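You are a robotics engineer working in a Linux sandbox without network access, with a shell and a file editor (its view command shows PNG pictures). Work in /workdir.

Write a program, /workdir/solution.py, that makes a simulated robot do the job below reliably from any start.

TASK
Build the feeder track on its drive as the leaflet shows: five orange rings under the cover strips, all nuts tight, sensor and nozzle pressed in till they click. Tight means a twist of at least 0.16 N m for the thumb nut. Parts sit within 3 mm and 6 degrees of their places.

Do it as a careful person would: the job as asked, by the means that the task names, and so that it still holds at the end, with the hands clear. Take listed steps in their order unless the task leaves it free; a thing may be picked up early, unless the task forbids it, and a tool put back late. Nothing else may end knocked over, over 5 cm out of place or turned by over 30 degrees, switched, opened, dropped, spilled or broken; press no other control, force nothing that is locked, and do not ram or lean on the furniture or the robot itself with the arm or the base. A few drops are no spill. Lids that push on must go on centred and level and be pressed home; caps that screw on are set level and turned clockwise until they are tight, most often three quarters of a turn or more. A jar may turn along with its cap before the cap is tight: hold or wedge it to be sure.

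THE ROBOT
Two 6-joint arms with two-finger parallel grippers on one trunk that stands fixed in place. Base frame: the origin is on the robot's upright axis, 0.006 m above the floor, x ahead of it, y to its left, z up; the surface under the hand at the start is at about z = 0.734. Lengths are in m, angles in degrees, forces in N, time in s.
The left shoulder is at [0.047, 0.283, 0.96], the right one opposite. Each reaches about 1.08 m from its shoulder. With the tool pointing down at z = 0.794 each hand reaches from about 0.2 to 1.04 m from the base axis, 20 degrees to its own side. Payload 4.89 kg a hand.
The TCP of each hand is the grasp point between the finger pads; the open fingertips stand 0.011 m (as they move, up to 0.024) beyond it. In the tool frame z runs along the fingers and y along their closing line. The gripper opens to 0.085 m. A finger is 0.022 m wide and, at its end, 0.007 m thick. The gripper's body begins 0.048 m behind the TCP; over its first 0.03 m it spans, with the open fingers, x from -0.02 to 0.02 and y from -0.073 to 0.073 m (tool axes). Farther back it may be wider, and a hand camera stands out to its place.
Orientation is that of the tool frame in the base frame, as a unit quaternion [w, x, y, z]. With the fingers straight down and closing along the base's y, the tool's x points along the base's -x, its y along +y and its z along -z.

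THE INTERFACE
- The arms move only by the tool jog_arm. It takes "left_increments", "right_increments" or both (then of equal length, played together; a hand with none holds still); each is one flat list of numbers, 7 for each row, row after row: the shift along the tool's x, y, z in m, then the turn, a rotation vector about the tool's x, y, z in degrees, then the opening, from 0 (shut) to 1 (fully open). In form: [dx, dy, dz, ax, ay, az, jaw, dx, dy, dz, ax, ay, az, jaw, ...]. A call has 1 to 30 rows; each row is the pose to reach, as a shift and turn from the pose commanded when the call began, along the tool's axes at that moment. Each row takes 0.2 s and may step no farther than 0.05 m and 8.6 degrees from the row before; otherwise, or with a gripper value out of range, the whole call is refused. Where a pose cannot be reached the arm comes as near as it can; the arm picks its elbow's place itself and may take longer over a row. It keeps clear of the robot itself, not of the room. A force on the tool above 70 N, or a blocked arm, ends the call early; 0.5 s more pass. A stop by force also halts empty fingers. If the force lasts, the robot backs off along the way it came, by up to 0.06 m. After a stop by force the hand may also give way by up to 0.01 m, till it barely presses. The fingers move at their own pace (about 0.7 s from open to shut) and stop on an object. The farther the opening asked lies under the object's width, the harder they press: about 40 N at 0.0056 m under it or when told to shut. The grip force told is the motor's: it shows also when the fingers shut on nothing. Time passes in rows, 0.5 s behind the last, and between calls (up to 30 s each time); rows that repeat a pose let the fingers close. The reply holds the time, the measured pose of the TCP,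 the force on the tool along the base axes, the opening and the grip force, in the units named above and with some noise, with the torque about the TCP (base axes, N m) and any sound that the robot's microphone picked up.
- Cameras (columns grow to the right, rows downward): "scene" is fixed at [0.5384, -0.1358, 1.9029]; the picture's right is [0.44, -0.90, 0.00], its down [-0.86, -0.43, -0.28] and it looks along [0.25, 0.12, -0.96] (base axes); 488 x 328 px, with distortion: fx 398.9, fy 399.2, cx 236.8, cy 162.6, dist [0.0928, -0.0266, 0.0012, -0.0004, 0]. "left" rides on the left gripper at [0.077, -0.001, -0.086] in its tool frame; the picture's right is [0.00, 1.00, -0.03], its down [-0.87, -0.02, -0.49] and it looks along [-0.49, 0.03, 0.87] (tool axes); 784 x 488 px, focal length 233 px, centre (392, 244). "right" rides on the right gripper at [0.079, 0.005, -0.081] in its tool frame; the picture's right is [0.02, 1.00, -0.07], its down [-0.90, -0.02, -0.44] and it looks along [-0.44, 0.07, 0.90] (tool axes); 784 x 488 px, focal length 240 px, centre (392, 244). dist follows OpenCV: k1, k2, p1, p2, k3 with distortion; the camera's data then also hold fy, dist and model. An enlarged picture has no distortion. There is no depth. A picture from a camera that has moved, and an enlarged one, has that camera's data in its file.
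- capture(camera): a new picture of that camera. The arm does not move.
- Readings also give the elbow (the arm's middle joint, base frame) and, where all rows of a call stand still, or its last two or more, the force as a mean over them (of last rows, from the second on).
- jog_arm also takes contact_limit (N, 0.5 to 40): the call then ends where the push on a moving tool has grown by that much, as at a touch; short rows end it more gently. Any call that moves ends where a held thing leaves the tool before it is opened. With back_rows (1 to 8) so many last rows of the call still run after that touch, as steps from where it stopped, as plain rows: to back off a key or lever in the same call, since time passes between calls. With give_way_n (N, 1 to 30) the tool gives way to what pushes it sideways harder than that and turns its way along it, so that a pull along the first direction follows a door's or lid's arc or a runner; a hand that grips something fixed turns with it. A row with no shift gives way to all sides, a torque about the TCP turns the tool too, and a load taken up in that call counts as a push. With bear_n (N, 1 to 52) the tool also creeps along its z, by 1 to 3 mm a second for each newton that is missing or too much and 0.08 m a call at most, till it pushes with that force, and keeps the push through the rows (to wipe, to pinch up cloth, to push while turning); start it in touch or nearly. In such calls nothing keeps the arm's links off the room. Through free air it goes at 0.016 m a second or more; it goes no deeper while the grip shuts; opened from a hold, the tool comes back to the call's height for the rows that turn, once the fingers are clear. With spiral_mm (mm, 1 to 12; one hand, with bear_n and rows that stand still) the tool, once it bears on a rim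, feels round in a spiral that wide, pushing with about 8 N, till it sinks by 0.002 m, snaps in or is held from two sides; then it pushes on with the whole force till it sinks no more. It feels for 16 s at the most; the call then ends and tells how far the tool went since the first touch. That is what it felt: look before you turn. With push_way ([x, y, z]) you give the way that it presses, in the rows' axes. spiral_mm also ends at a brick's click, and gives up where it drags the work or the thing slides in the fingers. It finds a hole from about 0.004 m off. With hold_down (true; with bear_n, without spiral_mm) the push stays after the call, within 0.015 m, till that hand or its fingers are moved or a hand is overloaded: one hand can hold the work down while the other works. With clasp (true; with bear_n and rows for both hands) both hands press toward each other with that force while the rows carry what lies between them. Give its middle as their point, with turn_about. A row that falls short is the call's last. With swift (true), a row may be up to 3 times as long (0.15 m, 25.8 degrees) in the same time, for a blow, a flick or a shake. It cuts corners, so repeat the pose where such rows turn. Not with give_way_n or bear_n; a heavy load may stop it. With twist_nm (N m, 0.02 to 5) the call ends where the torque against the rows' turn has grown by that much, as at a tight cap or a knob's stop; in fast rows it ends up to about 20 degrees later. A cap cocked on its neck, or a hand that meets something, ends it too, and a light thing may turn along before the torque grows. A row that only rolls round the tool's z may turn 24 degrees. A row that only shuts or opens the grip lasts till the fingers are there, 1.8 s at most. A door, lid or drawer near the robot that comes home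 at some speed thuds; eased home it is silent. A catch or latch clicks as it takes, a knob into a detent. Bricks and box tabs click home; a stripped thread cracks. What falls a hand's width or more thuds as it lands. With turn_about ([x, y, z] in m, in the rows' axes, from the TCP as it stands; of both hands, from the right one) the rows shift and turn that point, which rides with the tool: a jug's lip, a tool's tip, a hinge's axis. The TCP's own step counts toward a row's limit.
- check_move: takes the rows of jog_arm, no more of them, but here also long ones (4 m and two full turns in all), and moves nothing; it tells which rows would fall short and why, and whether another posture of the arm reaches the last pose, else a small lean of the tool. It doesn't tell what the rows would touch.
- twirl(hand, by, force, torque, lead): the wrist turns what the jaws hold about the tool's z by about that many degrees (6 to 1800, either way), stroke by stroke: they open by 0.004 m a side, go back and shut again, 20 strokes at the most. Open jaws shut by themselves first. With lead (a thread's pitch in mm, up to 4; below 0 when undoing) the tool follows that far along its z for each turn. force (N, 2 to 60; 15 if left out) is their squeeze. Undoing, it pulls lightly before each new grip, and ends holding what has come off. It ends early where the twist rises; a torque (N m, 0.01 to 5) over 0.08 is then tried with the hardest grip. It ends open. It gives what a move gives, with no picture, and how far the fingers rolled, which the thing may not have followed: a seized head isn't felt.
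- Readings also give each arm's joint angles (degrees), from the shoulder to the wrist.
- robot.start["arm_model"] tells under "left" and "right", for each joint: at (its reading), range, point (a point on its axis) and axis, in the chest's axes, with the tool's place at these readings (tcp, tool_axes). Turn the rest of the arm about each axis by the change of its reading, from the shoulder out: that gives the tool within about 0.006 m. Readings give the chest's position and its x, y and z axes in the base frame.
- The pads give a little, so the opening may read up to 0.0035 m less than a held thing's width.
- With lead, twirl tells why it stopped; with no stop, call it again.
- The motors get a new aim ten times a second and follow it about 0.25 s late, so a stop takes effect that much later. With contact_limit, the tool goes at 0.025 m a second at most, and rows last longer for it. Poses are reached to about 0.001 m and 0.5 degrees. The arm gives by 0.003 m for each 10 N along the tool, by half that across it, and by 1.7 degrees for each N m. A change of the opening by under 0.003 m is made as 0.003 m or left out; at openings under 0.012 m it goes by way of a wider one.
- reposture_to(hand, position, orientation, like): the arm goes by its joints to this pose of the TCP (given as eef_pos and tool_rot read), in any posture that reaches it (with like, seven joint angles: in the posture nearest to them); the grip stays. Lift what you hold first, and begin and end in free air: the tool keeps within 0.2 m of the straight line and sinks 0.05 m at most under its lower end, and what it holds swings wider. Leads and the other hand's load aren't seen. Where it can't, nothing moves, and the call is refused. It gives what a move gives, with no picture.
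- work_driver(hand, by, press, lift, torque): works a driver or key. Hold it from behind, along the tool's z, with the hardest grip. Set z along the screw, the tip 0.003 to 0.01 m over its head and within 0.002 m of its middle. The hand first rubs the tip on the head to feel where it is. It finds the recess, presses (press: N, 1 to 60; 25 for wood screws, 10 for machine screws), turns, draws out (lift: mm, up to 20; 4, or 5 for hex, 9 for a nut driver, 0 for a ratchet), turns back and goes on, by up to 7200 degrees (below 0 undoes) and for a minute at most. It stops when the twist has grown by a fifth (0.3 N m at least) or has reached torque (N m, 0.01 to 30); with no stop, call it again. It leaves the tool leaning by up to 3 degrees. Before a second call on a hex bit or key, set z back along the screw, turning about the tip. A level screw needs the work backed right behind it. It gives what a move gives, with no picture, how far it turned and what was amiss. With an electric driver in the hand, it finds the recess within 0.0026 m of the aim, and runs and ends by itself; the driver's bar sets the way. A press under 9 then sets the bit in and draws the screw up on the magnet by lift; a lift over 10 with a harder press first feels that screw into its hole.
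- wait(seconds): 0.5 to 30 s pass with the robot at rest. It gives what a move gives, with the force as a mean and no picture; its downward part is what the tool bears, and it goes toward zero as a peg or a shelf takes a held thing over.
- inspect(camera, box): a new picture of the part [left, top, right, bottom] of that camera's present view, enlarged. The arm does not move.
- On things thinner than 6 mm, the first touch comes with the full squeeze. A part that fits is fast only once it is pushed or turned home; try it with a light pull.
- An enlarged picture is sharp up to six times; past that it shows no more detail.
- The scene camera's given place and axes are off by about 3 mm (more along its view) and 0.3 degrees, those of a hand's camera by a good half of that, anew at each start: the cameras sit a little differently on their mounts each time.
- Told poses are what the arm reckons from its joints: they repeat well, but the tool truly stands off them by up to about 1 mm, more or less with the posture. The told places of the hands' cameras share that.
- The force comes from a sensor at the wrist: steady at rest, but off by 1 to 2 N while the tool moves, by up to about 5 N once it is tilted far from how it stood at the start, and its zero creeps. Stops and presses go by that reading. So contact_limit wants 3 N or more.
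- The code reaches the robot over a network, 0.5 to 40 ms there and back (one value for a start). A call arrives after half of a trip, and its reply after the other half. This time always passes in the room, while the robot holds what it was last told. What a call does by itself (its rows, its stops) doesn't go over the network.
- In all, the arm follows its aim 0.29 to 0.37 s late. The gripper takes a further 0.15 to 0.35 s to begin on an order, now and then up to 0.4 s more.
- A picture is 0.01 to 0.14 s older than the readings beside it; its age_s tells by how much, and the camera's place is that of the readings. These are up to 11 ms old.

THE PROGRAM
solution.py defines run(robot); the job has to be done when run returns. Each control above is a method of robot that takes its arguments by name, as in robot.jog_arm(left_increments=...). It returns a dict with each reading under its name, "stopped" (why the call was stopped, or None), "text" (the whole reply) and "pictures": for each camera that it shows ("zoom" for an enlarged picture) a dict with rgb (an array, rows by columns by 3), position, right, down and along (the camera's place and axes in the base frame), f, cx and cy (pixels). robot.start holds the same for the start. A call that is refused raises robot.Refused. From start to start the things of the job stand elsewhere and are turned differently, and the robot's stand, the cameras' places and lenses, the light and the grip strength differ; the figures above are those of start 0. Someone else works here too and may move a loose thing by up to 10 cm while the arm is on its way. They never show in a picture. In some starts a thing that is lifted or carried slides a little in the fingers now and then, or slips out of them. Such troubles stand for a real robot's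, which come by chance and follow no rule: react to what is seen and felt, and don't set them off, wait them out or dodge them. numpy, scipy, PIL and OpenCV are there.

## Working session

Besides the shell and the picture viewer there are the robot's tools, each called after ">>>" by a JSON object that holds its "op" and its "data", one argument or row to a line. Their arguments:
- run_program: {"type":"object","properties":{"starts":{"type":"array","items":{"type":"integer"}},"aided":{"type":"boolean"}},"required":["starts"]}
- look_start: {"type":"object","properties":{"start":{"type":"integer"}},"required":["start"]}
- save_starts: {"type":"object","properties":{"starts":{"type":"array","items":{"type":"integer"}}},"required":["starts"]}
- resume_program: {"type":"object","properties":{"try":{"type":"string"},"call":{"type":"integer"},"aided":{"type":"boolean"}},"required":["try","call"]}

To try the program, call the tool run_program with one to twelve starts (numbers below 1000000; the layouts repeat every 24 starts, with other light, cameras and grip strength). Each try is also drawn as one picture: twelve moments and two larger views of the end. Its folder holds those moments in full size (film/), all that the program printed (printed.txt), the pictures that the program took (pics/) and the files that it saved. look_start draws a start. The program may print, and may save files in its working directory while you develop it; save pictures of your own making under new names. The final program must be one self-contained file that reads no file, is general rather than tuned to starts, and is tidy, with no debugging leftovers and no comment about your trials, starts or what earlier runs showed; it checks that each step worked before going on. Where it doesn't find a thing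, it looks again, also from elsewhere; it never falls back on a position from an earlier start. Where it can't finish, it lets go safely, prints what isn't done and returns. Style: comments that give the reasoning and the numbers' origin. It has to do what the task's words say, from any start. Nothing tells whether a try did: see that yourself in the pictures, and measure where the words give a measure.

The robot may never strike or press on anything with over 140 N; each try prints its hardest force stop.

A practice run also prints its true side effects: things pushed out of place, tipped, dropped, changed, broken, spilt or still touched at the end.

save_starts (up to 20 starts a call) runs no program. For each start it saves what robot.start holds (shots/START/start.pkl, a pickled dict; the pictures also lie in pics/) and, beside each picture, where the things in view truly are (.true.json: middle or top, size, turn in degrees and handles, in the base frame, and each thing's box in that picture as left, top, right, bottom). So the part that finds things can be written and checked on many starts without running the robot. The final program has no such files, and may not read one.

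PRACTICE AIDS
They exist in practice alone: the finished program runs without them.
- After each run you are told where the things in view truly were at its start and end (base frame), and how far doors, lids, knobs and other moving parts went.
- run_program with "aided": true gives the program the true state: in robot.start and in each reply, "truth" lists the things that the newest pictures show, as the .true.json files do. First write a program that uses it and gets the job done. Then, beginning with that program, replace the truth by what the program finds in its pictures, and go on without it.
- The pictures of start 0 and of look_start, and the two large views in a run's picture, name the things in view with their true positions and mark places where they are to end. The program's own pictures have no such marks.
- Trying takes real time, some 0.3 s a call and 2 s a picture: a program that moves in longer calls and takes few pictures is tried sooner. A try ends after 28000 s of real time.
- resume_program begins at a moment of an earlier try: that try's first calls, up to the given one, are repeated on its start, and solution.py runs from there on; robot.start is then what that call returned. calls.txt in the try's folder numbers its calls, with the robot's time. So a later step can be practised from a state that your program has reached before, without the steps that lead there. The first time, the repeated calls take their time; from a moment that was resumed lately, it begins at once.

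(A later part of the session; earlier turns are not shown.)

```bash
cd /workdir && cat src/80_handler.py
```

```text
# ----------------------------------------------------------------------------------------------
# Handling parts: looking at them closely, taking them, setting them down
# ----------------------------------------------------------------------------------------------

CLOSE_REACHES = (2, 1.5, 1, 0.7, 0.5, 0.4)
# In a close picture most of a part's edges show; at its empty place hardly any do.
CERTAIN, PRESENT = 0.7, 0.5
AS_GRIPPED = (0.5, 0.3, 0.5, 1, 1, 1)     # how well a grip tells a part's pose, in mm and degrees


def levelled(thing):
    """The pose, or that of a way to lie on level ground if it is within 1.3 mm of it across the thing."""
    up = thing.T[2, :3]
    for lie in KINDS[thing.kind].lies:
        ideals = np.array([T[2, :3] for T in twins(thing.kind, turn(*lie))])
        ideal = ideals[(ideals @ up).argmax()]
        if not KINDS[thing.kind].period:
            ideal = np.r_[unit(up[:2]) * np.linalg.norm(ideal[:2]), ideal[2]]
        if np.ptp(thing.shape.corners @ (ideal - up)) < 1.3 * MM:
            return about(thing.middle, swing(thing.T[:3, :3] @ ideal, Z)) @ thing.T
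    return thing.T


class Handler(Scene):
    def neighbours(self, thing):
        """The other things that are near enough to hide some of this one."""
        return [other for other in self.things() if other is not thing and "rack" not in other.kind
                and np.linalg.norm(other.middle - thing.middle) < (other.shape.size[0] + thing.shape.size[0]) / 2 + 0.06]

    def views_of(self, thing, margin):
        """Close pictures of a thing from two sides: across long edges, so that these tell their height."""
        hand, views = self.hand_for(thing.middle), []
        outward = hand.outward(thing.middle)
        along = thing.T[:3, 0] if thing.shape.is_long else self.drive.T[:3, 0] if self.is_on_drive(thing) else outward
        aside = unit(np.cross(Z, along))
        for side in (-1, 1):
            self.look(hand, thing.middle, 0.2 if thing.shape.is_long else 0.16, 0.5 * side * aside + 0.25 * outward - Z)
            views.append(hand.view(thing.corners, margin))
        return views

    def examine(self, part):
        """Measures a part; gives the views. One that has gone is looked for."""
        views, others = self.views_of(part, 0.018), self.neighbours(part)
        foot = [*apply(part.T, part.shape.centroid)[:2], part.corners[:, 2].min()]
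        headings = round(heading(part.T[:3, 0])) + np.arange(0, 360, 180 if part.shape.is_long else 15)
        knocked = np.add.outer(headings, range(-15, 16, 3) if part.shape.is_long else 0).ravel()
        matches, likeness = [], KINDS[part.kind].likeness
        for guesses, offsets, tilt in (([part, *ways_to_lie(part.kind, self.scale, foot, headings)], grid(5, 5, 9), 2),
                                       (ways_to_lie(part.kind, self.scale, foot, knocked), grid(18, 18, 12), 2),
                                       (ways_to_lean(part, self.table), grid(6, 6, 9), 10)):
            score, found = recognise(guesses, views, offsets, others, 0.5, tilt)
            is_built_one = any(other.kind == part.kind and np.linalg.norm(other.middle - found.middle) < 4 * MM
                               for other in self.assembly())
            matches.append((0 if is_built_one or found.corners[:, 2].min() < self.table - 4 * MM else score, found))
            if matches[-1][0] > max(CERTAIN, 0.88 * likeness):
                break
        score, found = max(matches, key=lambda match: match[0])
        log("examine", part.kind, [m[0] for m in matches], np.round((found.middle - part.middle) / MM, 1), "tilt", round(angle(found.T[:3, 2], Z), 1), dev_err(found))  #DEV
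        dev_pic("exam", views, [(found.shape, found.T)], part)  #DEV
        was_fresh, part.is_fresh = part.is_fresh, False
        if score < (0.55 if was_fresh else 0.66) * likeness:
            self.loose.remove(part)
            self.phantoms += [part] * was_fresh
            self.look_for(part.kind, part.middle)
            raise Trouble("the part was not where it had been")
        part.T = levelled(found)
        sunk = -Relief(self.table, [thing for thing in self.loose if "rack" in thing.kind], 0).headroom(part.corners)
        part.T = raised(part.T, max(self.table - part.corners[:, 2].min(), sunk if sunk < 2.5 * MM else 0, 0))
        return views

    def take(self, part, plan, views):
        hand, in_part, others = plan.hand, inverse(part.T) @ plan.take, self.neighbours(part)
        failures, self.failures = self.failures, self.failures + [plan.take] * (1 + part.troubles)     # until it holds
        hand.jaw = open_for(plan.hold.width)
        self.travel(hand, hand.within_reach(backed(plan.take, 0.032)))
        views = [view for view in views if view.hand is hand] + [hand.view(part.corners, 0.012)]
        part.T = fit(part.shape, part.T, views, CLOSE_REACHES, (2, 2, 0.8, 0.01, 0.01, 3), blockers=others)
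        score = edge_score(part.shape, part.T, views[-1:], 0.5, others)
        log("hover", score, dev_err(part))  #DEV
        dev_pic("hover", views[-1:], [(part.shape, part.T)], part)  #DEV
        if score < 0.8 * PRESENT:
            raise Trouble("the part has been moved")
        take = part.T @ in_part
        hand.home_in(hand.within_reach(backed(take, 0.022)))
        short = hand.approach(take)
        if short < plan.hold.spare:
            if short > 1.2 * MM:    # the tips stand on something, and they swing forward as they shut
                hand.move(raised(hand.pose, fingertip(plan.hold.width) - fingertip(hand.opening) + 0.5 * MM))
            hand.grip(0)
        log("gripped", short, hand.opening, plan.hold.width, hand.force, mmd(inverse(take) @ hand.pose))  #DEV
        if short >= plan.hold.spare or abs(hand.opening - plan.hold.width) > 2 * MM:
            raise Trouble("the fingers did not get hold of the part")
        self.failures = failures
        # The pads centre the part between them; along their faces it stays where it was.
        hand.load = part.at(shift(apply(inverse(hand.pose), take[:3, 3]) * [1, 0, 1]) @ inverse(plan.hold.tool))
        hand.origin = hand.carried.T
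        self.loose.remove(part)
        lay = min(twins(part.kind, inverse(hand.pose) @ part.T), key=lambda T: apart(T, hand.load.T)[1])
        hand.move(hand.within_reach(raised(hand.aim, 0.02)), stride=0.01)
        if part.shape.is_long and apart(lay, hand.load.T)[1] > 3:   # friction may keep it from turning square
            views = [hand.view(hand.carried.corners, 0.01).from_tool()]
            fits = [fit(part.shape, between(hand.load.T, lay, share), views, CLOSE_REACHES, AS_GRIPPED)
                    for share in (0, 0.5, 1)]
            log("nudge", apart(lay, hand.load.T)[1], [edge_score(part.shape, T, views, 0.5) for T in fits], [dev_err(part.at(hand.pose @ T)) for T in fits], angle(hand.carried.T[:3, 2], Z))  #DEV
            hand.load.T = max(fits, key=lambda T: edge_score(part.shape, T, views, 0.5))

    def measure_load(self, hand, refine=False):
        """Finds how the part sits in the fingers; tells whether it has slid or turned in them."""
        load, pads = hand.load, Z * (fingertip(hand.opening) - 6 * MM)
        views = [hand.view(hand.carried.corners, 0.01).from_tool()]
        down = unit(-hand.pose[2, :3] * [1, 0, 1])
        frame = np.c_[np.cross(Y, down), Y, down]
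        # One picture tells depth poorly, so each freer reading has to suit it clearly better:
        # as gripped, slid downward, or slid and turned anyhow.
        matches = []
        for handicap, sigmas, slides in (
                (0, AS_GRIPPED, [(0, 0, 0)]),
                (0.02, (0.5, 0.3, 4, 1, 1, 1), [(0, z, 0) for z in (0, 3, 6, 9, 12, -3)]),
                (0.06, (3, 0.3, 4, 3, 6, 3), itertools.product((0, -4, 4), (0, 4, 8), (0, -4, 4, -10, 10, -20, 20)))):
            for x, z, degrees in slides:
                guess = shift(frame @ [x * MM, 0, z * MM]) @ about(pads, turn(Y, degrees)) @ load.T
                T = fit(load.shape, guess, views, CLOSE_REACHES, sigmas, frame)
                matches.append((edge_score(load.shape, T, views, 0.5) - handicap, load.at(T)))
        score, found = max(matches, key=lambda match: match[0])
        log("load" if found is matches[0][1] else "load SLID", score, matches[0][0], np.round(frame.T @ (found.middle - load.middle) * 1000, 2), np.round(rotation_vector(found.T @ inverse(load.T)), 1), dev_err(found.at(hand.pose @ found.T)))  #DEV
        dev_pic("load", views, [(found.shape, found.T)], load)  #DEV
        if score < 0.9 * PRESENT:
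            raise Trouble("the part sits askew in the fingers")
        has_slid = found is not matches[0][1]
        if has_slid or refine:
            hand.load = found
        return has_slid

    def put_down(self, hand, goal):
        """Sets the load on the table in this pose, unless something has come to lie there."""
        tool = goal @ inverse(hand.load.T)
        self.travel(hand, hand.within_reach(raised(tool, 0.035)))
        hand.take_bearings()
        short = hand.approach(tool)
        log("put down", short, mmd(goal))  #DEV
        if short > 8 * MM and not any(apart(T, tool)[0] < 0.02 for T in self.failures):
            self.failures += [tool] * 3
            raise Trouble("something lies where the part was to be set down")
        self.loose.append(hand.let_go())

    def set_aside(self, hand):
        """Sets the load down where that is easiest, however it sits in the fingers."""
        room, part = Room(self), hand.carried
        stops = np.array([T for stop in [hand.origin] + self.stopovers(part)[0] for T in twins(part.kind, stop)])
        for height in (0, 3 * MM, 7 * MM, 15 * MM):     # the tips may stand out beyond the part
            tools = raised(stops, height) @ inverse(hand.load.T)
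            costs = room.costs(hand, tools[None], np.array([hand.opening]))[0]
            for n in np.argsort(costs)[:np.isfinite(costs).sum()]:
                if room.grips(hand, tools[n], hand.opening):
                    return self.put_down(hand, raised(stops[n], height))
        return self.put_down(hand, hand.origin)

    def move_aside(self, part, views, kept_free):
        """Carries a part to a free spot; tells whether there was a grip for that."""
        plan = Planner(self, part, part.T).aside(kept_free)
        if plan:
            self.take(part, plan, views)
            self.measure_load(plan.hand)
            self.put_down(plan.hand, plan.goal)
        return bool(plan)

    def shove_poses(self, part, spot, goal):
        """A hand and the poses between which its shut fingers push a part into this pose, or None.

        They push toward a spot, which is given in the part's frame."""
        room, crowded, centre = Room(self, part), Room(self), apply(part.T, spot)
        if any(room.fine.headroom(apply(between(part.T, goal, share), part.shape.skin)) < -4 * MM
               for share in np.linspace(0.15, 1, 18)):
            return None
        by = apply(goal, spot) - centre
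        way, skin = unit(by), apply(part.T, part.shape.skin)
        skin = skin[abs((skin - centre) @ np.cross(Z, way)) < 0.013]
        behind = centre + (((skin - centre) @ way).min() - 4 * MM) * way
        slopes = np.unique(np.tan(np.radians(np.outer((-1, 1), SLANTS[:14]))))
        leans = sorted(itertools.product(slopes, slopes), key=lambda lean: np.hypot(*lean))
        for (along, across), yaw in itertools.product(leans, range(0, 360, 90)):
            R = attitude(unit(along * way + across * np.cross(Z, way) - Z), heading(way) + yaw)
            tips = apply(R, hand_skin(0)[0])
            tips = tips[tips[:, 2] < tips[:, 2].min() + max(np.ptp(skin[:, 2]) - 2 * MM, MM)]
            front = tips[tips @ way > (tips @ way).max() - 2 * MM].mean(0)
            start = shift(*(behind - front)[:2], 0) @ R
            tips = apply(start, hand_skin(0)[0])
            low = max(skin[:, 2].min() - tips[:, 2].min(), *(-room.fine.headroom(tips + d) for d in (0, by / 2, by)))
            path = [shift(share * (by + 4 * MM * way)) @ raised(start, low + 1.5 * MM) for share in np.linspace(0, 1, 15)]
            for hand in self.hands:
                if (tips[:, 2].min() + low < centre[2] and hand.reaches(raised(path[0], 0.03))
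                        and crowded.fits(hand, path[0], 0) and all(room.fits(hand, T, 0) for T in path[::-1])):
                    return hand, path[0], path[-1]
        return None

    def shove_goals(self, part):
        """What a shove can do: its price, the spot to push toward and the pose that the part ends in."""
        is_round, centroid = not KINDS[part.kind].period, part.shape.centroid
        stands_round = is_round and abs(part.T[2, 2]) > 0.95
        axis = part.T[:3, 2 if is_round and not stands_round else int(abs(part.T[2, 0]) > 0.7)]
        for degrees, distance in itertools.product(range(0, 360, 45 if stands_round else 90), (0.02, 0.05, 0.09)):
            by = distance * turn(Z, heading(axis) + degrees)[:3, 0]
            lengthwise = part.shape.is_long * abs(by @ axis)     # which may tip it off its rack
            yield 50 * distance + 500 * lengthwise, centroid, shift(by) @ part.T
        if part.shape.is_long:
            # Pushed aside near one end, a bar with even friction swings round a point of its other half.
            for end, degrees in itertools.product((-X, X) * part.shape.size, (-15, 15, -30, 30, -45, 45)):
                pivot = apply(part.T, centroid - 0.23 * end)
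                yield 8 + 0.2 * abs(degrees), centroid + 0.42 * end, about(pivot, turn(Z, degrees)) @ part.T
        else:   # close behind the drive, the hand has room only along it
            for distance in (-0.07, 0.07, -0.14, 0.14, -0.21, 0.21):
                yield 50 * abs(distance), centroid, shift(distance * self.drive.T[:3, 0]) @ part.T

    def shoves(self, part, plan_from):
        """Shoves (cost, the part's new pose, hand and poses, parts in the way) after which there is a plan."""
        for price, spot, goal in self.shove_goals(part):
            scene = copy.copy(self)
            lane = Relief(self.table, [part.at(between(part.T, goal, share)) for share in np.linspace(0.2, 1, 9)], 0.013)
            in_way = [other for other in self.loose if other.kind in PINCHES and other is not part
                      and lane.under(apply(other.T, other.shape.skin)).max() > self.table + MM]
            scene.loose = [thing for thing in self.loose if thing not in in_way]
            stays_on_table = apply(inverse(self.table_edge), part.at(goal).middle)[1] > 0.03
            poses = stays_on_table and scene.shove_poses(part, spot, goal)
            plan = poses and plan_from(scene, goal)
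            if plan:
                yield price + plan.cost + 10 * len(in_way), goal, poses, in_way

    def shove(self, part, plan_from):
        """Pushes a part that no grip gets at to where one does, or first takes another out of its way."""
        for _, goal, (hand, start, end), in_way in sorted(self.shoves(part, plan_from), key=lambda shove: shove[0]):
            log("shove", part.kind, (goal - part.T)[:3, 3], apart(goal, part.T)[1], angle(start[:3, 2], -Z), [t.kind for t in in_way])  #DEV
            lane = [part.at(between(part.T, goal, share)) for share in np.linspace(0, 1.2, 9)]
            if in_way and not all(Planner(self, other, other.T).aside(lane) for other in in_way):
                continue
            for other in in_way:
                if not self.move_aside(other, self.examine(other), lane):
                    raise Trouble("another part is in the way")
            if in_way:
                return
            hand.jaw = 0
            self.travel(hand, hand.within_reach(raised(start, np.ptp(part.corners[:, 2]) + 0.02)))
            hand.take_bearings()
            if hand.approach(start) > 3 * MM:
                raise Trouble("the fingers do not get behind the part")
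            short = hand.approach(raised(end, hand.pose[2, 3] - start[2, 3]), limit=8)
            part.T = between(goal, part.T, short / apart(start, end)[0])
            hand.move(hand.within_reach(shift(3 * MM * unit((start - end)[:3, 3])) @ hand.aim))
            hand.let_go()
            return
        self.revise(part)
        raise Trouble("no hand can get at the part")

    def empty_hands(self):
        for hand in [hand for hand in self.hands if hand in self.busy]:
            for _ in range(3):
                try:
                    self.set_aside(hand) if hand.load else hand.let_go()
                    break
                except (Trouble, self.robot.Refused) as trouble:
                    print("While letting go:", trouble)

    def recover(self):
        """After trouble: both hands empty and clear, and a dropped part found again."""
        self.empty_hands()
        for hand in self.hands:
            dropped, hand.dropped = hand.dropped, None
            if dropped:
                self.look_for(dropped.kind, dropped.middle)

    def persist(self, name, work):
        """Calls work, with a count of what it has told so far, until it tells "done"."""
        told, in_trouble = collections.Counter(), False
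        while not told["done"]:
            if told["trouble"] >= 8 or sum(told.values()) >= 24:
                raise Trouble("too many tries have failed")
            try:
                if in_trouble:
                    self.recover()
                told[work(told)] += 1
                in_trouble = False
            except (Trouble, self.robot.Refused) as trouble:
                print(f"{name}: {trouble}")
                log("TROUBLE", trouble)  #DEV
                told["trouble"] += 1
                in_trouble = True
```

```bash
cd /workdir && grep -c "leant on" runs/0[34]*/replies.txt | grep -v ":0"; grep -h "leant on" runs/044_start114/replies.txt | head -2 | cut -c1-900; ls runs/044_start114 | grep -v "^d0" | tr '\n' ' '; ls runs/044_start114/d0[78][019]* 
```

```text
runs/044_start114/replies.txt:5
802 jog_arm {'contact_limit': 4} | time: 1822.0; left_eef_pos: [1.0039, 0.0381, 0.7919]; left_tool_rot: [0.226, 0.845, -0.276, 0.399]; left_contact_force: [-0.7, 1.0, -1.3]; left_moment: [-0.17, -0.21, -0.01]; left_grip_width: 0.0195; left_finger_force: 0.0; left joints allow a turn about the tool's z of: [340.0, -10.0]; the left forearm leant on something, up to 73 N; hardest press of base, trunk or arm so far: 73 N; stops so far: 1; stopped in row 9 (left hand): the arm was blocked (forearm on something outside); the commanded pose is now the measured one
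803 jog_arm {'contact_limit': 4} | time: 1825.8; left_eef_pos: [1.0025, 0.0413, 0.7854]; left_tool_rot: [0.226, 0.847, -0.275, 0.395]; left_contact_force: [-0.2, 1.3, -1.1]; left_moment: [-0.17, -0.11, -0.07]; left_grip_width: 0.0195; left_finger_force: 0.0; left joints allow a turn about the tool's z of: [340.0, -10.0]; the left forearm leant on something, up to 82 N; hardest press of base, trunk or arm so far: 81 N; stops so far: 2; stopped in row 11 (left hand): the arm was blocked (forearm on something outside); the commanded pose is now the measured one
calls.txt film film.png log.txt map.png pics printed.txt replies.txt solution.py state_0065.pkl state_0088.pkl state_0092.pkl state_0114.pkl state_0118.pkl state_0139.pkl state_0147.pkl state_0171.pkl state_0179.pkl state_0206.pkl state_0214.pkl state_0237.pkl state_0245.pkl state_0268.pkl state_0276.pkl state_0300.pkl state_0308.pkl state_0323.pkl state_0349.pkl state_0357.pkl state_0379.pkl state_0387.pkl state_0412.pkl state_0420.pkl state_0441.pkl state_0449.pkl state_0471.pkl state_0550.pkl state_0558.pkl state_0584.pkl state_0629.pkl state_0637.pkl state_0661.pkl state_0706.pkl state_0714.pkl state_0736.pkl state_0783.pkl state_0791.pkl state_0806.pkl state_0835.pkl state_0846.pkl state_0854.pkl state_0873.pkl state_0901.pkl state_0912.pkl views.pkl runs/044_start114/d0710_exam_nut.jpg
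runs/044_start114/d0714_check.jpg
runs/044_start114/d0718_exam_nut.jpg
runs/044_start114/d0791_check.jpg
runs/044_start114/d0797_exam_nozzle.jpg
runs/044_start114/d0800_hover_nozzle.jpg
runs/044_start114/d0812_exam_nozzle.jpg
runs/044_start114/d0815_hover_nozzle.jpg
runs/044_start114/d0890_guide.jpg
runs/044_start114/d0892_load_sensor.jpg
```

```bash
cd /workdir && cat src/40_arm.py src/35_relief.py
```

```text
# ----------------------------------------------------------------------------------------------
# The arms
# ----------------------------------------------------------------------------------------------

# Link sizes, from robot.start["arm_model"] turned back to zero readings. The left arm is the
# mirror image of the right one.
ARM_BASE = np.array([0.06, -0.42, 0.96])
UPPER_ARM, FOREARM, WRIST_ASIDE, WRIST_AHEAD, HAND_LENGTH = 0.425, 0.392, 0.134, 0.100, 0.242
LONGEST_STRETCH = 0.812     # upper arm and forearm with 13 degrees left in the elbow
MIRROR = np.diag([1.0, -1, 1, 1])
POINTING_DOWN = pose(np.diag([-1.0, 1, -1]))
GIVE = 0.4 * MM             # how far arm and pads yield to a newton along the tool
FINGER_GAP = 3.5 * MM       # between each open pad and a part


def open_for(width):
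    return max(width + 2 * FINGER_GAP, 0.0125)     # narrower openings go by way of a wider one


class Posture:
    """The elbow-up posture of an arm for a tool pose, or for an array of them."""

    def __init__(self, side, T):
        self.flip = MIRROR if side == "left" else np.eye(4)
        x, y, z, place = np.moveaxis((self.flip @ T @ self.flip)[..., :3, :], -1, 0)
        self.wrist = place - HAND_LENGTH * z - ARM_BASE
        radius = np.maximum(np.linalg.norm(self.wrist[..., :2], axis=-1), WRIST_ASIDE + 0.01)
        base = np.arctan2(self.wrist[..., 1], self.wrist[..., 0]) - np.arcsin(WRIST_ASIDE / radius)
        self.ahead = np.stack([np.cos(base), np.sin(base), 0 * base], -1)
        aside = self.ahead[..., [1, 0, 2]] * [-1, 1, 1]
        self.bend = np.degrees(np.arccos(np.clip(dot(z, aside), -1, 1)))
        self.roll = self.flip[1, 1] * np.degrees(np.arctan2(dot(x, aside), dot(y, aside)))
        nod = np.arctan2(-dot(z, self.ahead), -z[..., 2])
        self.out = dot(self.wrist, self.ahead) - WRIST_AHEAD * np.cos(nod)
        self.up = self.wrist[..., 2] + WRIST_AHEAD * np.sin(nod)
        self.stretch = np.hypot(self.out, self.up)
        self.outward = self.ahead @ self.flip[:3, :3]

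    def feasible(self, spare=0.0):
        return ((0.3 < self.stretch) & (self.stretch < LONGEST_STRETCH - spare)
                & (abs(self.bend - 90) < 62) & (abs(self.roll) < 171))

    def joints(self):
        """The wrist's two ends, the forearm's end and the elbow."""
        opening = np.arccos(min((UPPER_ARM ** 2 + self.stretch ** 2 - FOREARM ** 2)
                                / (2 * UPPER_ARM * self.stretch), 1))
        lean = np.arctan2(self.out, self.up) - opening
        in_plane = [(dot(self.wrist, self.ahead), self.wrist[2]), (self.out, self.up),
                    (UPPER_ARM * np.sin(lean), UPPER_ARM * np.cos(lean))]
        return apply(self.flip, ARM_BASE + [self.wrist, *(a * self.ahead + b * Z for a, b in in_plane)])


def camera_pose(picture):
    u, _, vt = np.linalg.svd(np.transpose([picture[k] for k in ("right", "down", "along")]))
    return pose(u @ vt, picture["position"])


def attitude(direction, yaw):
    """The tool pointing down and turned by yaw, then swung to point along the direction."""
    return swing(-Z, direction) @ turn(Z, yaw) @ POINTING_DOWN


def yaw_of(T):
    return heading((swing(T[:3, 2], -Z) @ T @ POINTING_DOWN)[:3, 0])


def leaning(way, degrees):
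    """Straight down, leant toward a level direction."""
    return np.sin(np.radians(degrees)) * way - np.cos(np.radians(degrees)) * Z


@functools.lru_cache(None)
def hand_skin(opening_mm):
    """Points on the fingers and on the rest of the hand with its camera, in the tool's frame."""
    def skin(half, outline, spacing, x=0.0):
        ring = np.vstack([np.linspace(a, b, int(np.hypot(*np.subtract(a, b)) / spacing) + 1, False)
                          for a, b in zip(outline, outline[1:] + outline[:1])])
        return np.array([(x + dx, y, z) for y, z in ring
                         for dx in np.linspace(-half, half, int(2 * half / spacing) + 2)])

    pieces = gripper_pieces(opening_mm * MM)
    fingers = [skin(half, outline, 4 * MM) for half, outline in pieces if half < 0.012]
    rest = [skin(half, outline, 12 * MM) for half, outline in pieces if half >= 0.012]
    camera = [(-0.028, -0.068), (-0.028, -0.13), (0.028, -0.13), (0.028, -0.068)]
    return np.vstack(fingers), np.vstack(rest + [skin(0.034, camera, 12 * MM, 0.082)])


def arm_skin(side, T):
    """Points on the underside of the wrist and the forearm, whose housings are 60 mm in radius."""
    joints = [apply(T, [0, 0, -0.19]), *Posture(side, T).joints()]
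    spine = np.vstack([np.linspace(a, b, 6) for a, b in zip(joints, joints[1:])])
    ball = unit(np.array([(x, y, z) for x in (-1, 0, 1) for y in (-1, 0, 1) for z in (-1.5, -0.3)]))
    return (spine[:, None] + 0.06 * ball).reshape(-1, 3)


def paced(waypoints, stride):
    """Rows along a path, at most a stride and 8 degrees apart, with a soft start and end."""
    lengths = [max(d / stride, a / 8, 1e-6) for d, a in map(apart, waypoints, waypoints[1:])]
    marks = np.r_[0, np.cumsum(lengths)]
    count = np.arange(1, int(marks[-1]) + 4)
    speeds = np.minimum(np.minimum(count, count[::-1]) / 2.5, 1)
    places = np.interp(np.cumsum(speeds) / speeds.sum() * marks[-1], marks, np.arange(len(marks)))
    legs = np.minimum(places.astype(int), len(lengths) - 1)
    return [between(waypoints[k], waypoints[k + 1], at - k) for k, at in zip(legs, places)]


class Trouble(Exception):
    """A step did not work out."""


class Hand:
    """One arm with its gripper and camera. pose is what it reads, aim what it was last told."""

    def __init__(self, robot, side):
        self.robot, self.side = robot, side
        self.sounds = []
        self.note(robot.start)
        self.aim, self.jaw = self.pose, FULL_OPENING
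        self.lens = robot.start["pictures"][side]
        self.mount = self.told_mount = inverse(self.pose) @ camera_pose(self.lens)
        self.grey = None        # how this camera shows the table
        self.load = None        # the thing in the fingers, posed in the tool's frame
        self.origin = None      # where that thing lay
        self.dropped = None     # the thing that left the fingers, where it did

    def note(self, reply):
        w, x, y, z = reply[self.side + "_tool_rot"]
        self.pose = pose(Rotation.from_quat([x, y, z, w]).as_matrix(), reply[self.side + "_eef_pos"])
        self.opening = reply[self.side + "_grip_width"]
        self.force = np.array(reply[self.side + "_contact_force"])
        self.moment = np.array(reply[self.side + "_moment"])
        self.reply = reply
        if reply.get("heard"):
            self.sounds.append(str(reply["heard"]))
            log("HEARD", reply["heard"])  #DEV

    @property
    def carried(self):
        """The load in the base frame."""
        return self.load and self.load.at(self.pose @ self.load.T)

    def play(self, rows, **options):
        """Runs poses as rows; tells whether they ran to their end."""
        for first in range(0, len(rows), 30):
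            batch, held = rows[first:first + 30], self.opening
            numbers = [float(n) for step in inverse(self.aim) @ np.array(batch)
                       for n in (*step[:3, 3], *rotation_vector(step), self.jaw / FULL_OPENING)]
            self.note(self.robot.jog_arm(**{self.side + "_increments": numbers}, **options))
            # After a stop or a press, the robot counts on from about where it got to.
            self.aim = self.pose if self.reply["stopped"] or "bear_n" in options else batch[-1]
            if self.load and self.opening < 0.4 * held:
                self.dropped, self.load = self.carried, None
                log("DROP", self.reply["stopped"], self.dropped.middle)  #DEV
                raise Trouble("a part slipped out of the fingers")
            if self.reply["stopped"]:
                return False
        return True

    def move(self, *waypoints, stride=0.04, **options):
        rows = paced([self.aim, *waypoints], stride)
        return self.play(rows + rows[-1:], **options)

    def take_bearings(self):
        """In free air the reading tells what the robot counts from, but for half a least step."""
        distance, degrees = apart(self.pose, self.aim)
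        self.aim = between(self.aim, self.pose, 1 if distance > MM or degrees > 0.6 else 0.5)

    def home_in(self, T):
        """Reaches a pose as nearly as the arm can: it makes no step of less than a millimetre."""
        for _ in range(4):
            self.take_bearings()
            if self.approach(T, limit=6) > 2.5 * MM:
                raise Trouble("something is in the hand's way")
            distance, degrees = apart(self.pose, T)
            if distance < 0.7 * MM and degrees < 0.4:
                break

    def approach(self, T, limit=4):
        """Goes to a pose until it meets something for good; tells how far short of it."""
        for _ in range(4):
            before = self.pose
            if self.move(T, stride=0.004, contact_limit=limit) or apart(before, self.pose)[0] < MM:
                break
        return apart(self.pose, T)[0]

    def set_down(self, height):
        """Lowers the tool until it is borne, giving way to what guides it; tells how far above the height."""
        free = self.force
        for _ in range(8):
            before = self.pose[2, 3]
            self.move(raised(self.aim, min(height - before, 0) - 2.5 * MM), stride=0.003, contact_limit=6)
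            felt = self.force - free
            log("  down", (self.pose[2, 3] - height) / MM, felt, bool(self.reply["stopped"]))  #DEV
            if np.hypot(*felt[:2]) > 2:
                self.move(shift(GIVE * felt * [0.6, 0.6, 0.5]) @ self.aim)
            elif felt[2] > 3.5 or before - self.pose[2, 3] < 0.4 * MM or self.pose[2, 3] < height - 6 * MM:
                break
        return self.pose[2, 3] - height

    def bear_down(self, push, rows, **options):
        """Runs rows while pushing straight down with so many newtons, however the tool leans."""
        self.play(rows, bear_n=push, push_way=[float(n) for n in -self.aim[2, :3]], **options)

    def grip(self, opening):
        self.jaw = float(np.clip(opening, 0, FULL_OPENING))
        self.play([self.aim] * 2)

    def let_go(self):
        """Opens a little and draws back; gives what it held."""
        part, self.load = self.carried, None
        if self.jaw < self.opening - MM:
            self.grip(open_for(self.opening))
        self.play([self.within_reach(backed(self.aim, mm * MM)) for mm in (5, 12, 22, 30, 34, 34)])
        return part

    def enlarge(self, points):
        """An enlarged picture that holds the points (tool frame) as far as the camera sees them."""
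        size = np.array(self.lens["rgb"].shape[1::-1])
        local = apply(inverse(self.told_mount), points)
        pixels = self.lens["f"] * local[:, :2] / np.maximum(local[:, 2:], 0.005)
        pixels = np.clip(pixels + [self.lens["cx"], self.lens["cy"]], 0, size)
        half = size * max((np.ptp(pixels, axis=0) / size).max(), 1 / 6) / 2     # sharp up to 6 times
        middle = np.clip((pixels.min(0) + pixels.max(0)) / 2, half, size - half)
        corners = [int(round(n)) for n in (*(middle - half), *(middle + half))]
        return self.robot.inspect(camera=self.side, box=corners)["pictures"]["zoom"]

    def finger_pictures(self):
        return [self.enlarge([(x, y * side, z) for x in (-0.017, 0.017) for y in (0.035, 0.057)
                              for z in (-0.032, 0.017)]) for side in (-1, 1)]

    def view(self, points, margin):
        """A picture of the points (base frame) with a margin round them."""
        around = margin * np.vstack([np.eye(3), -np.eye(3)])
        local = apply(inverse(self.pose), np.reshape(points, (-1, 1, 3)) + around).reshape(-1, 3)
        picture = self.enlarge(local)
        tool = camera_pose(picture) @ inverse(self.told_mount)
        return View(picture, tool @ self.mount, tool, self)

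    def reaches(self, T):
        return Posture(self.side, T).feasible()

    def outward(self, point):
        """The level direction in which the arm stretches toward a point."""
        return Posture(self.side, shift(point) @ POINTING_DOWN).outward

    def within_reach(self, T):
        """The pose, drawn toward the shoulder as far as need be."""
        for _ in range(3):
            posture = Posture(self.side, T)
            T = shift(-max(posture.stretch - LONGEST_STRETCH, 0) * posture.outward) @ T
        return T

    def skin(self, T):
        points = list(hand_skin(round(max(self.jaw, self.opening) / MM)))
        if self.load:
            points.append(apply(self.load.T, self.load.shape.skin))
        return np.vstack([apply(T, np.vstack(points)), arm_skin(self.side, T)])

    def sweep(self, A, B):
        """Poses from A to B, turning the way round that keeps the wrist inside its range."""
        rolled = Posture(self.side, B).roll - Posture(self.side, A).roll
        yaw = yaw_of(A)
        by = min(wrap(yaw_of(B) - yaw) + np.array([-360, 0, 360]), key=lambda by: abs(by + rolled))
        count = int(max(apart(A, B)[0] / 0.015, abs(by) / 7, angle(A[:3, 2], B[:3, 2]) / 4)) + 2
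        return [shift(A[:3, 3] + share * (B[:3, 3] - A[:3, 3]))
                @ attitude(unit(A[:3, 2] + share * (B[:3, 2] - A[:3, 2])), yaw + share * by)
                for share in np.linspace(0, 1, count)]


# ----------------------------------------------------------------------------------------------
# What stands in the way
# ----------------------------------------------------------------------------------------------

class Thing:
    def __init__(self, kind, scale, T, stretch=1):
        self.kind, self.scale, self.T, self.stretch = kind, scale, T, stretch
        self.shape = kit_shape(kind, scale, stretch)
        self.troubles = 0           # how often it has balked
        self.is_fresh = False       # just found again, and not yet looked at closely
        self.is_fast = False        # tightened, or clicked in
        self.step = None            # the step that built it in

    @property
    def middle(self):
        return apply(self.T, self.shape.middle)

    @property
    def corners(self):
        return apply(self.T, self.shape.corners)

    @property
    def outlines(self):
        return [apply(self.T, solid.corners) for solid in self.shape.solids]

    def at(self, T):
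        return Thing(self.kind, self.scale, T, self.stretch)


class Relief:
    """The height of the table and the things on it, each grown sideways by a margin."""

    CORNER, CELLS = np.array([0.2, -1.1]), np.array([1200, 2200])      # one cell a millimetre

    def __init__(self, table, things, margin):
        self.heights = np.full(self.CELLS[::-1], table, np.float32)
        solids = [corners for thing in things for corners in thing.outlines]
        for corners in sorted(solids, key=lambda c: c[:, 2].max()):
            hull = cv2.convexHull(np.round(8 * (corners[:, :2] - self.CORNER) / MM).astype(np.int32))
            top = float(corners[:, 2].max())
            cv2.fillConvexPoly(self.heights, hull, top, shift=3)
            cv2.polylines(self.heights, [hull], True, top, max(round(2 * margin / MM), 1), shift=3)

    def under(self, points):
        cells = np.clip(np.round((points[..., :2] - self.CORNER) / MM).astype(int), 0, self.CELLS - 1)
        return self.heights[cells[..., 1], cells[..., 0]]

    def headroom(self, points):
        return float((points[:, 2] - self.under(points)).min())
```

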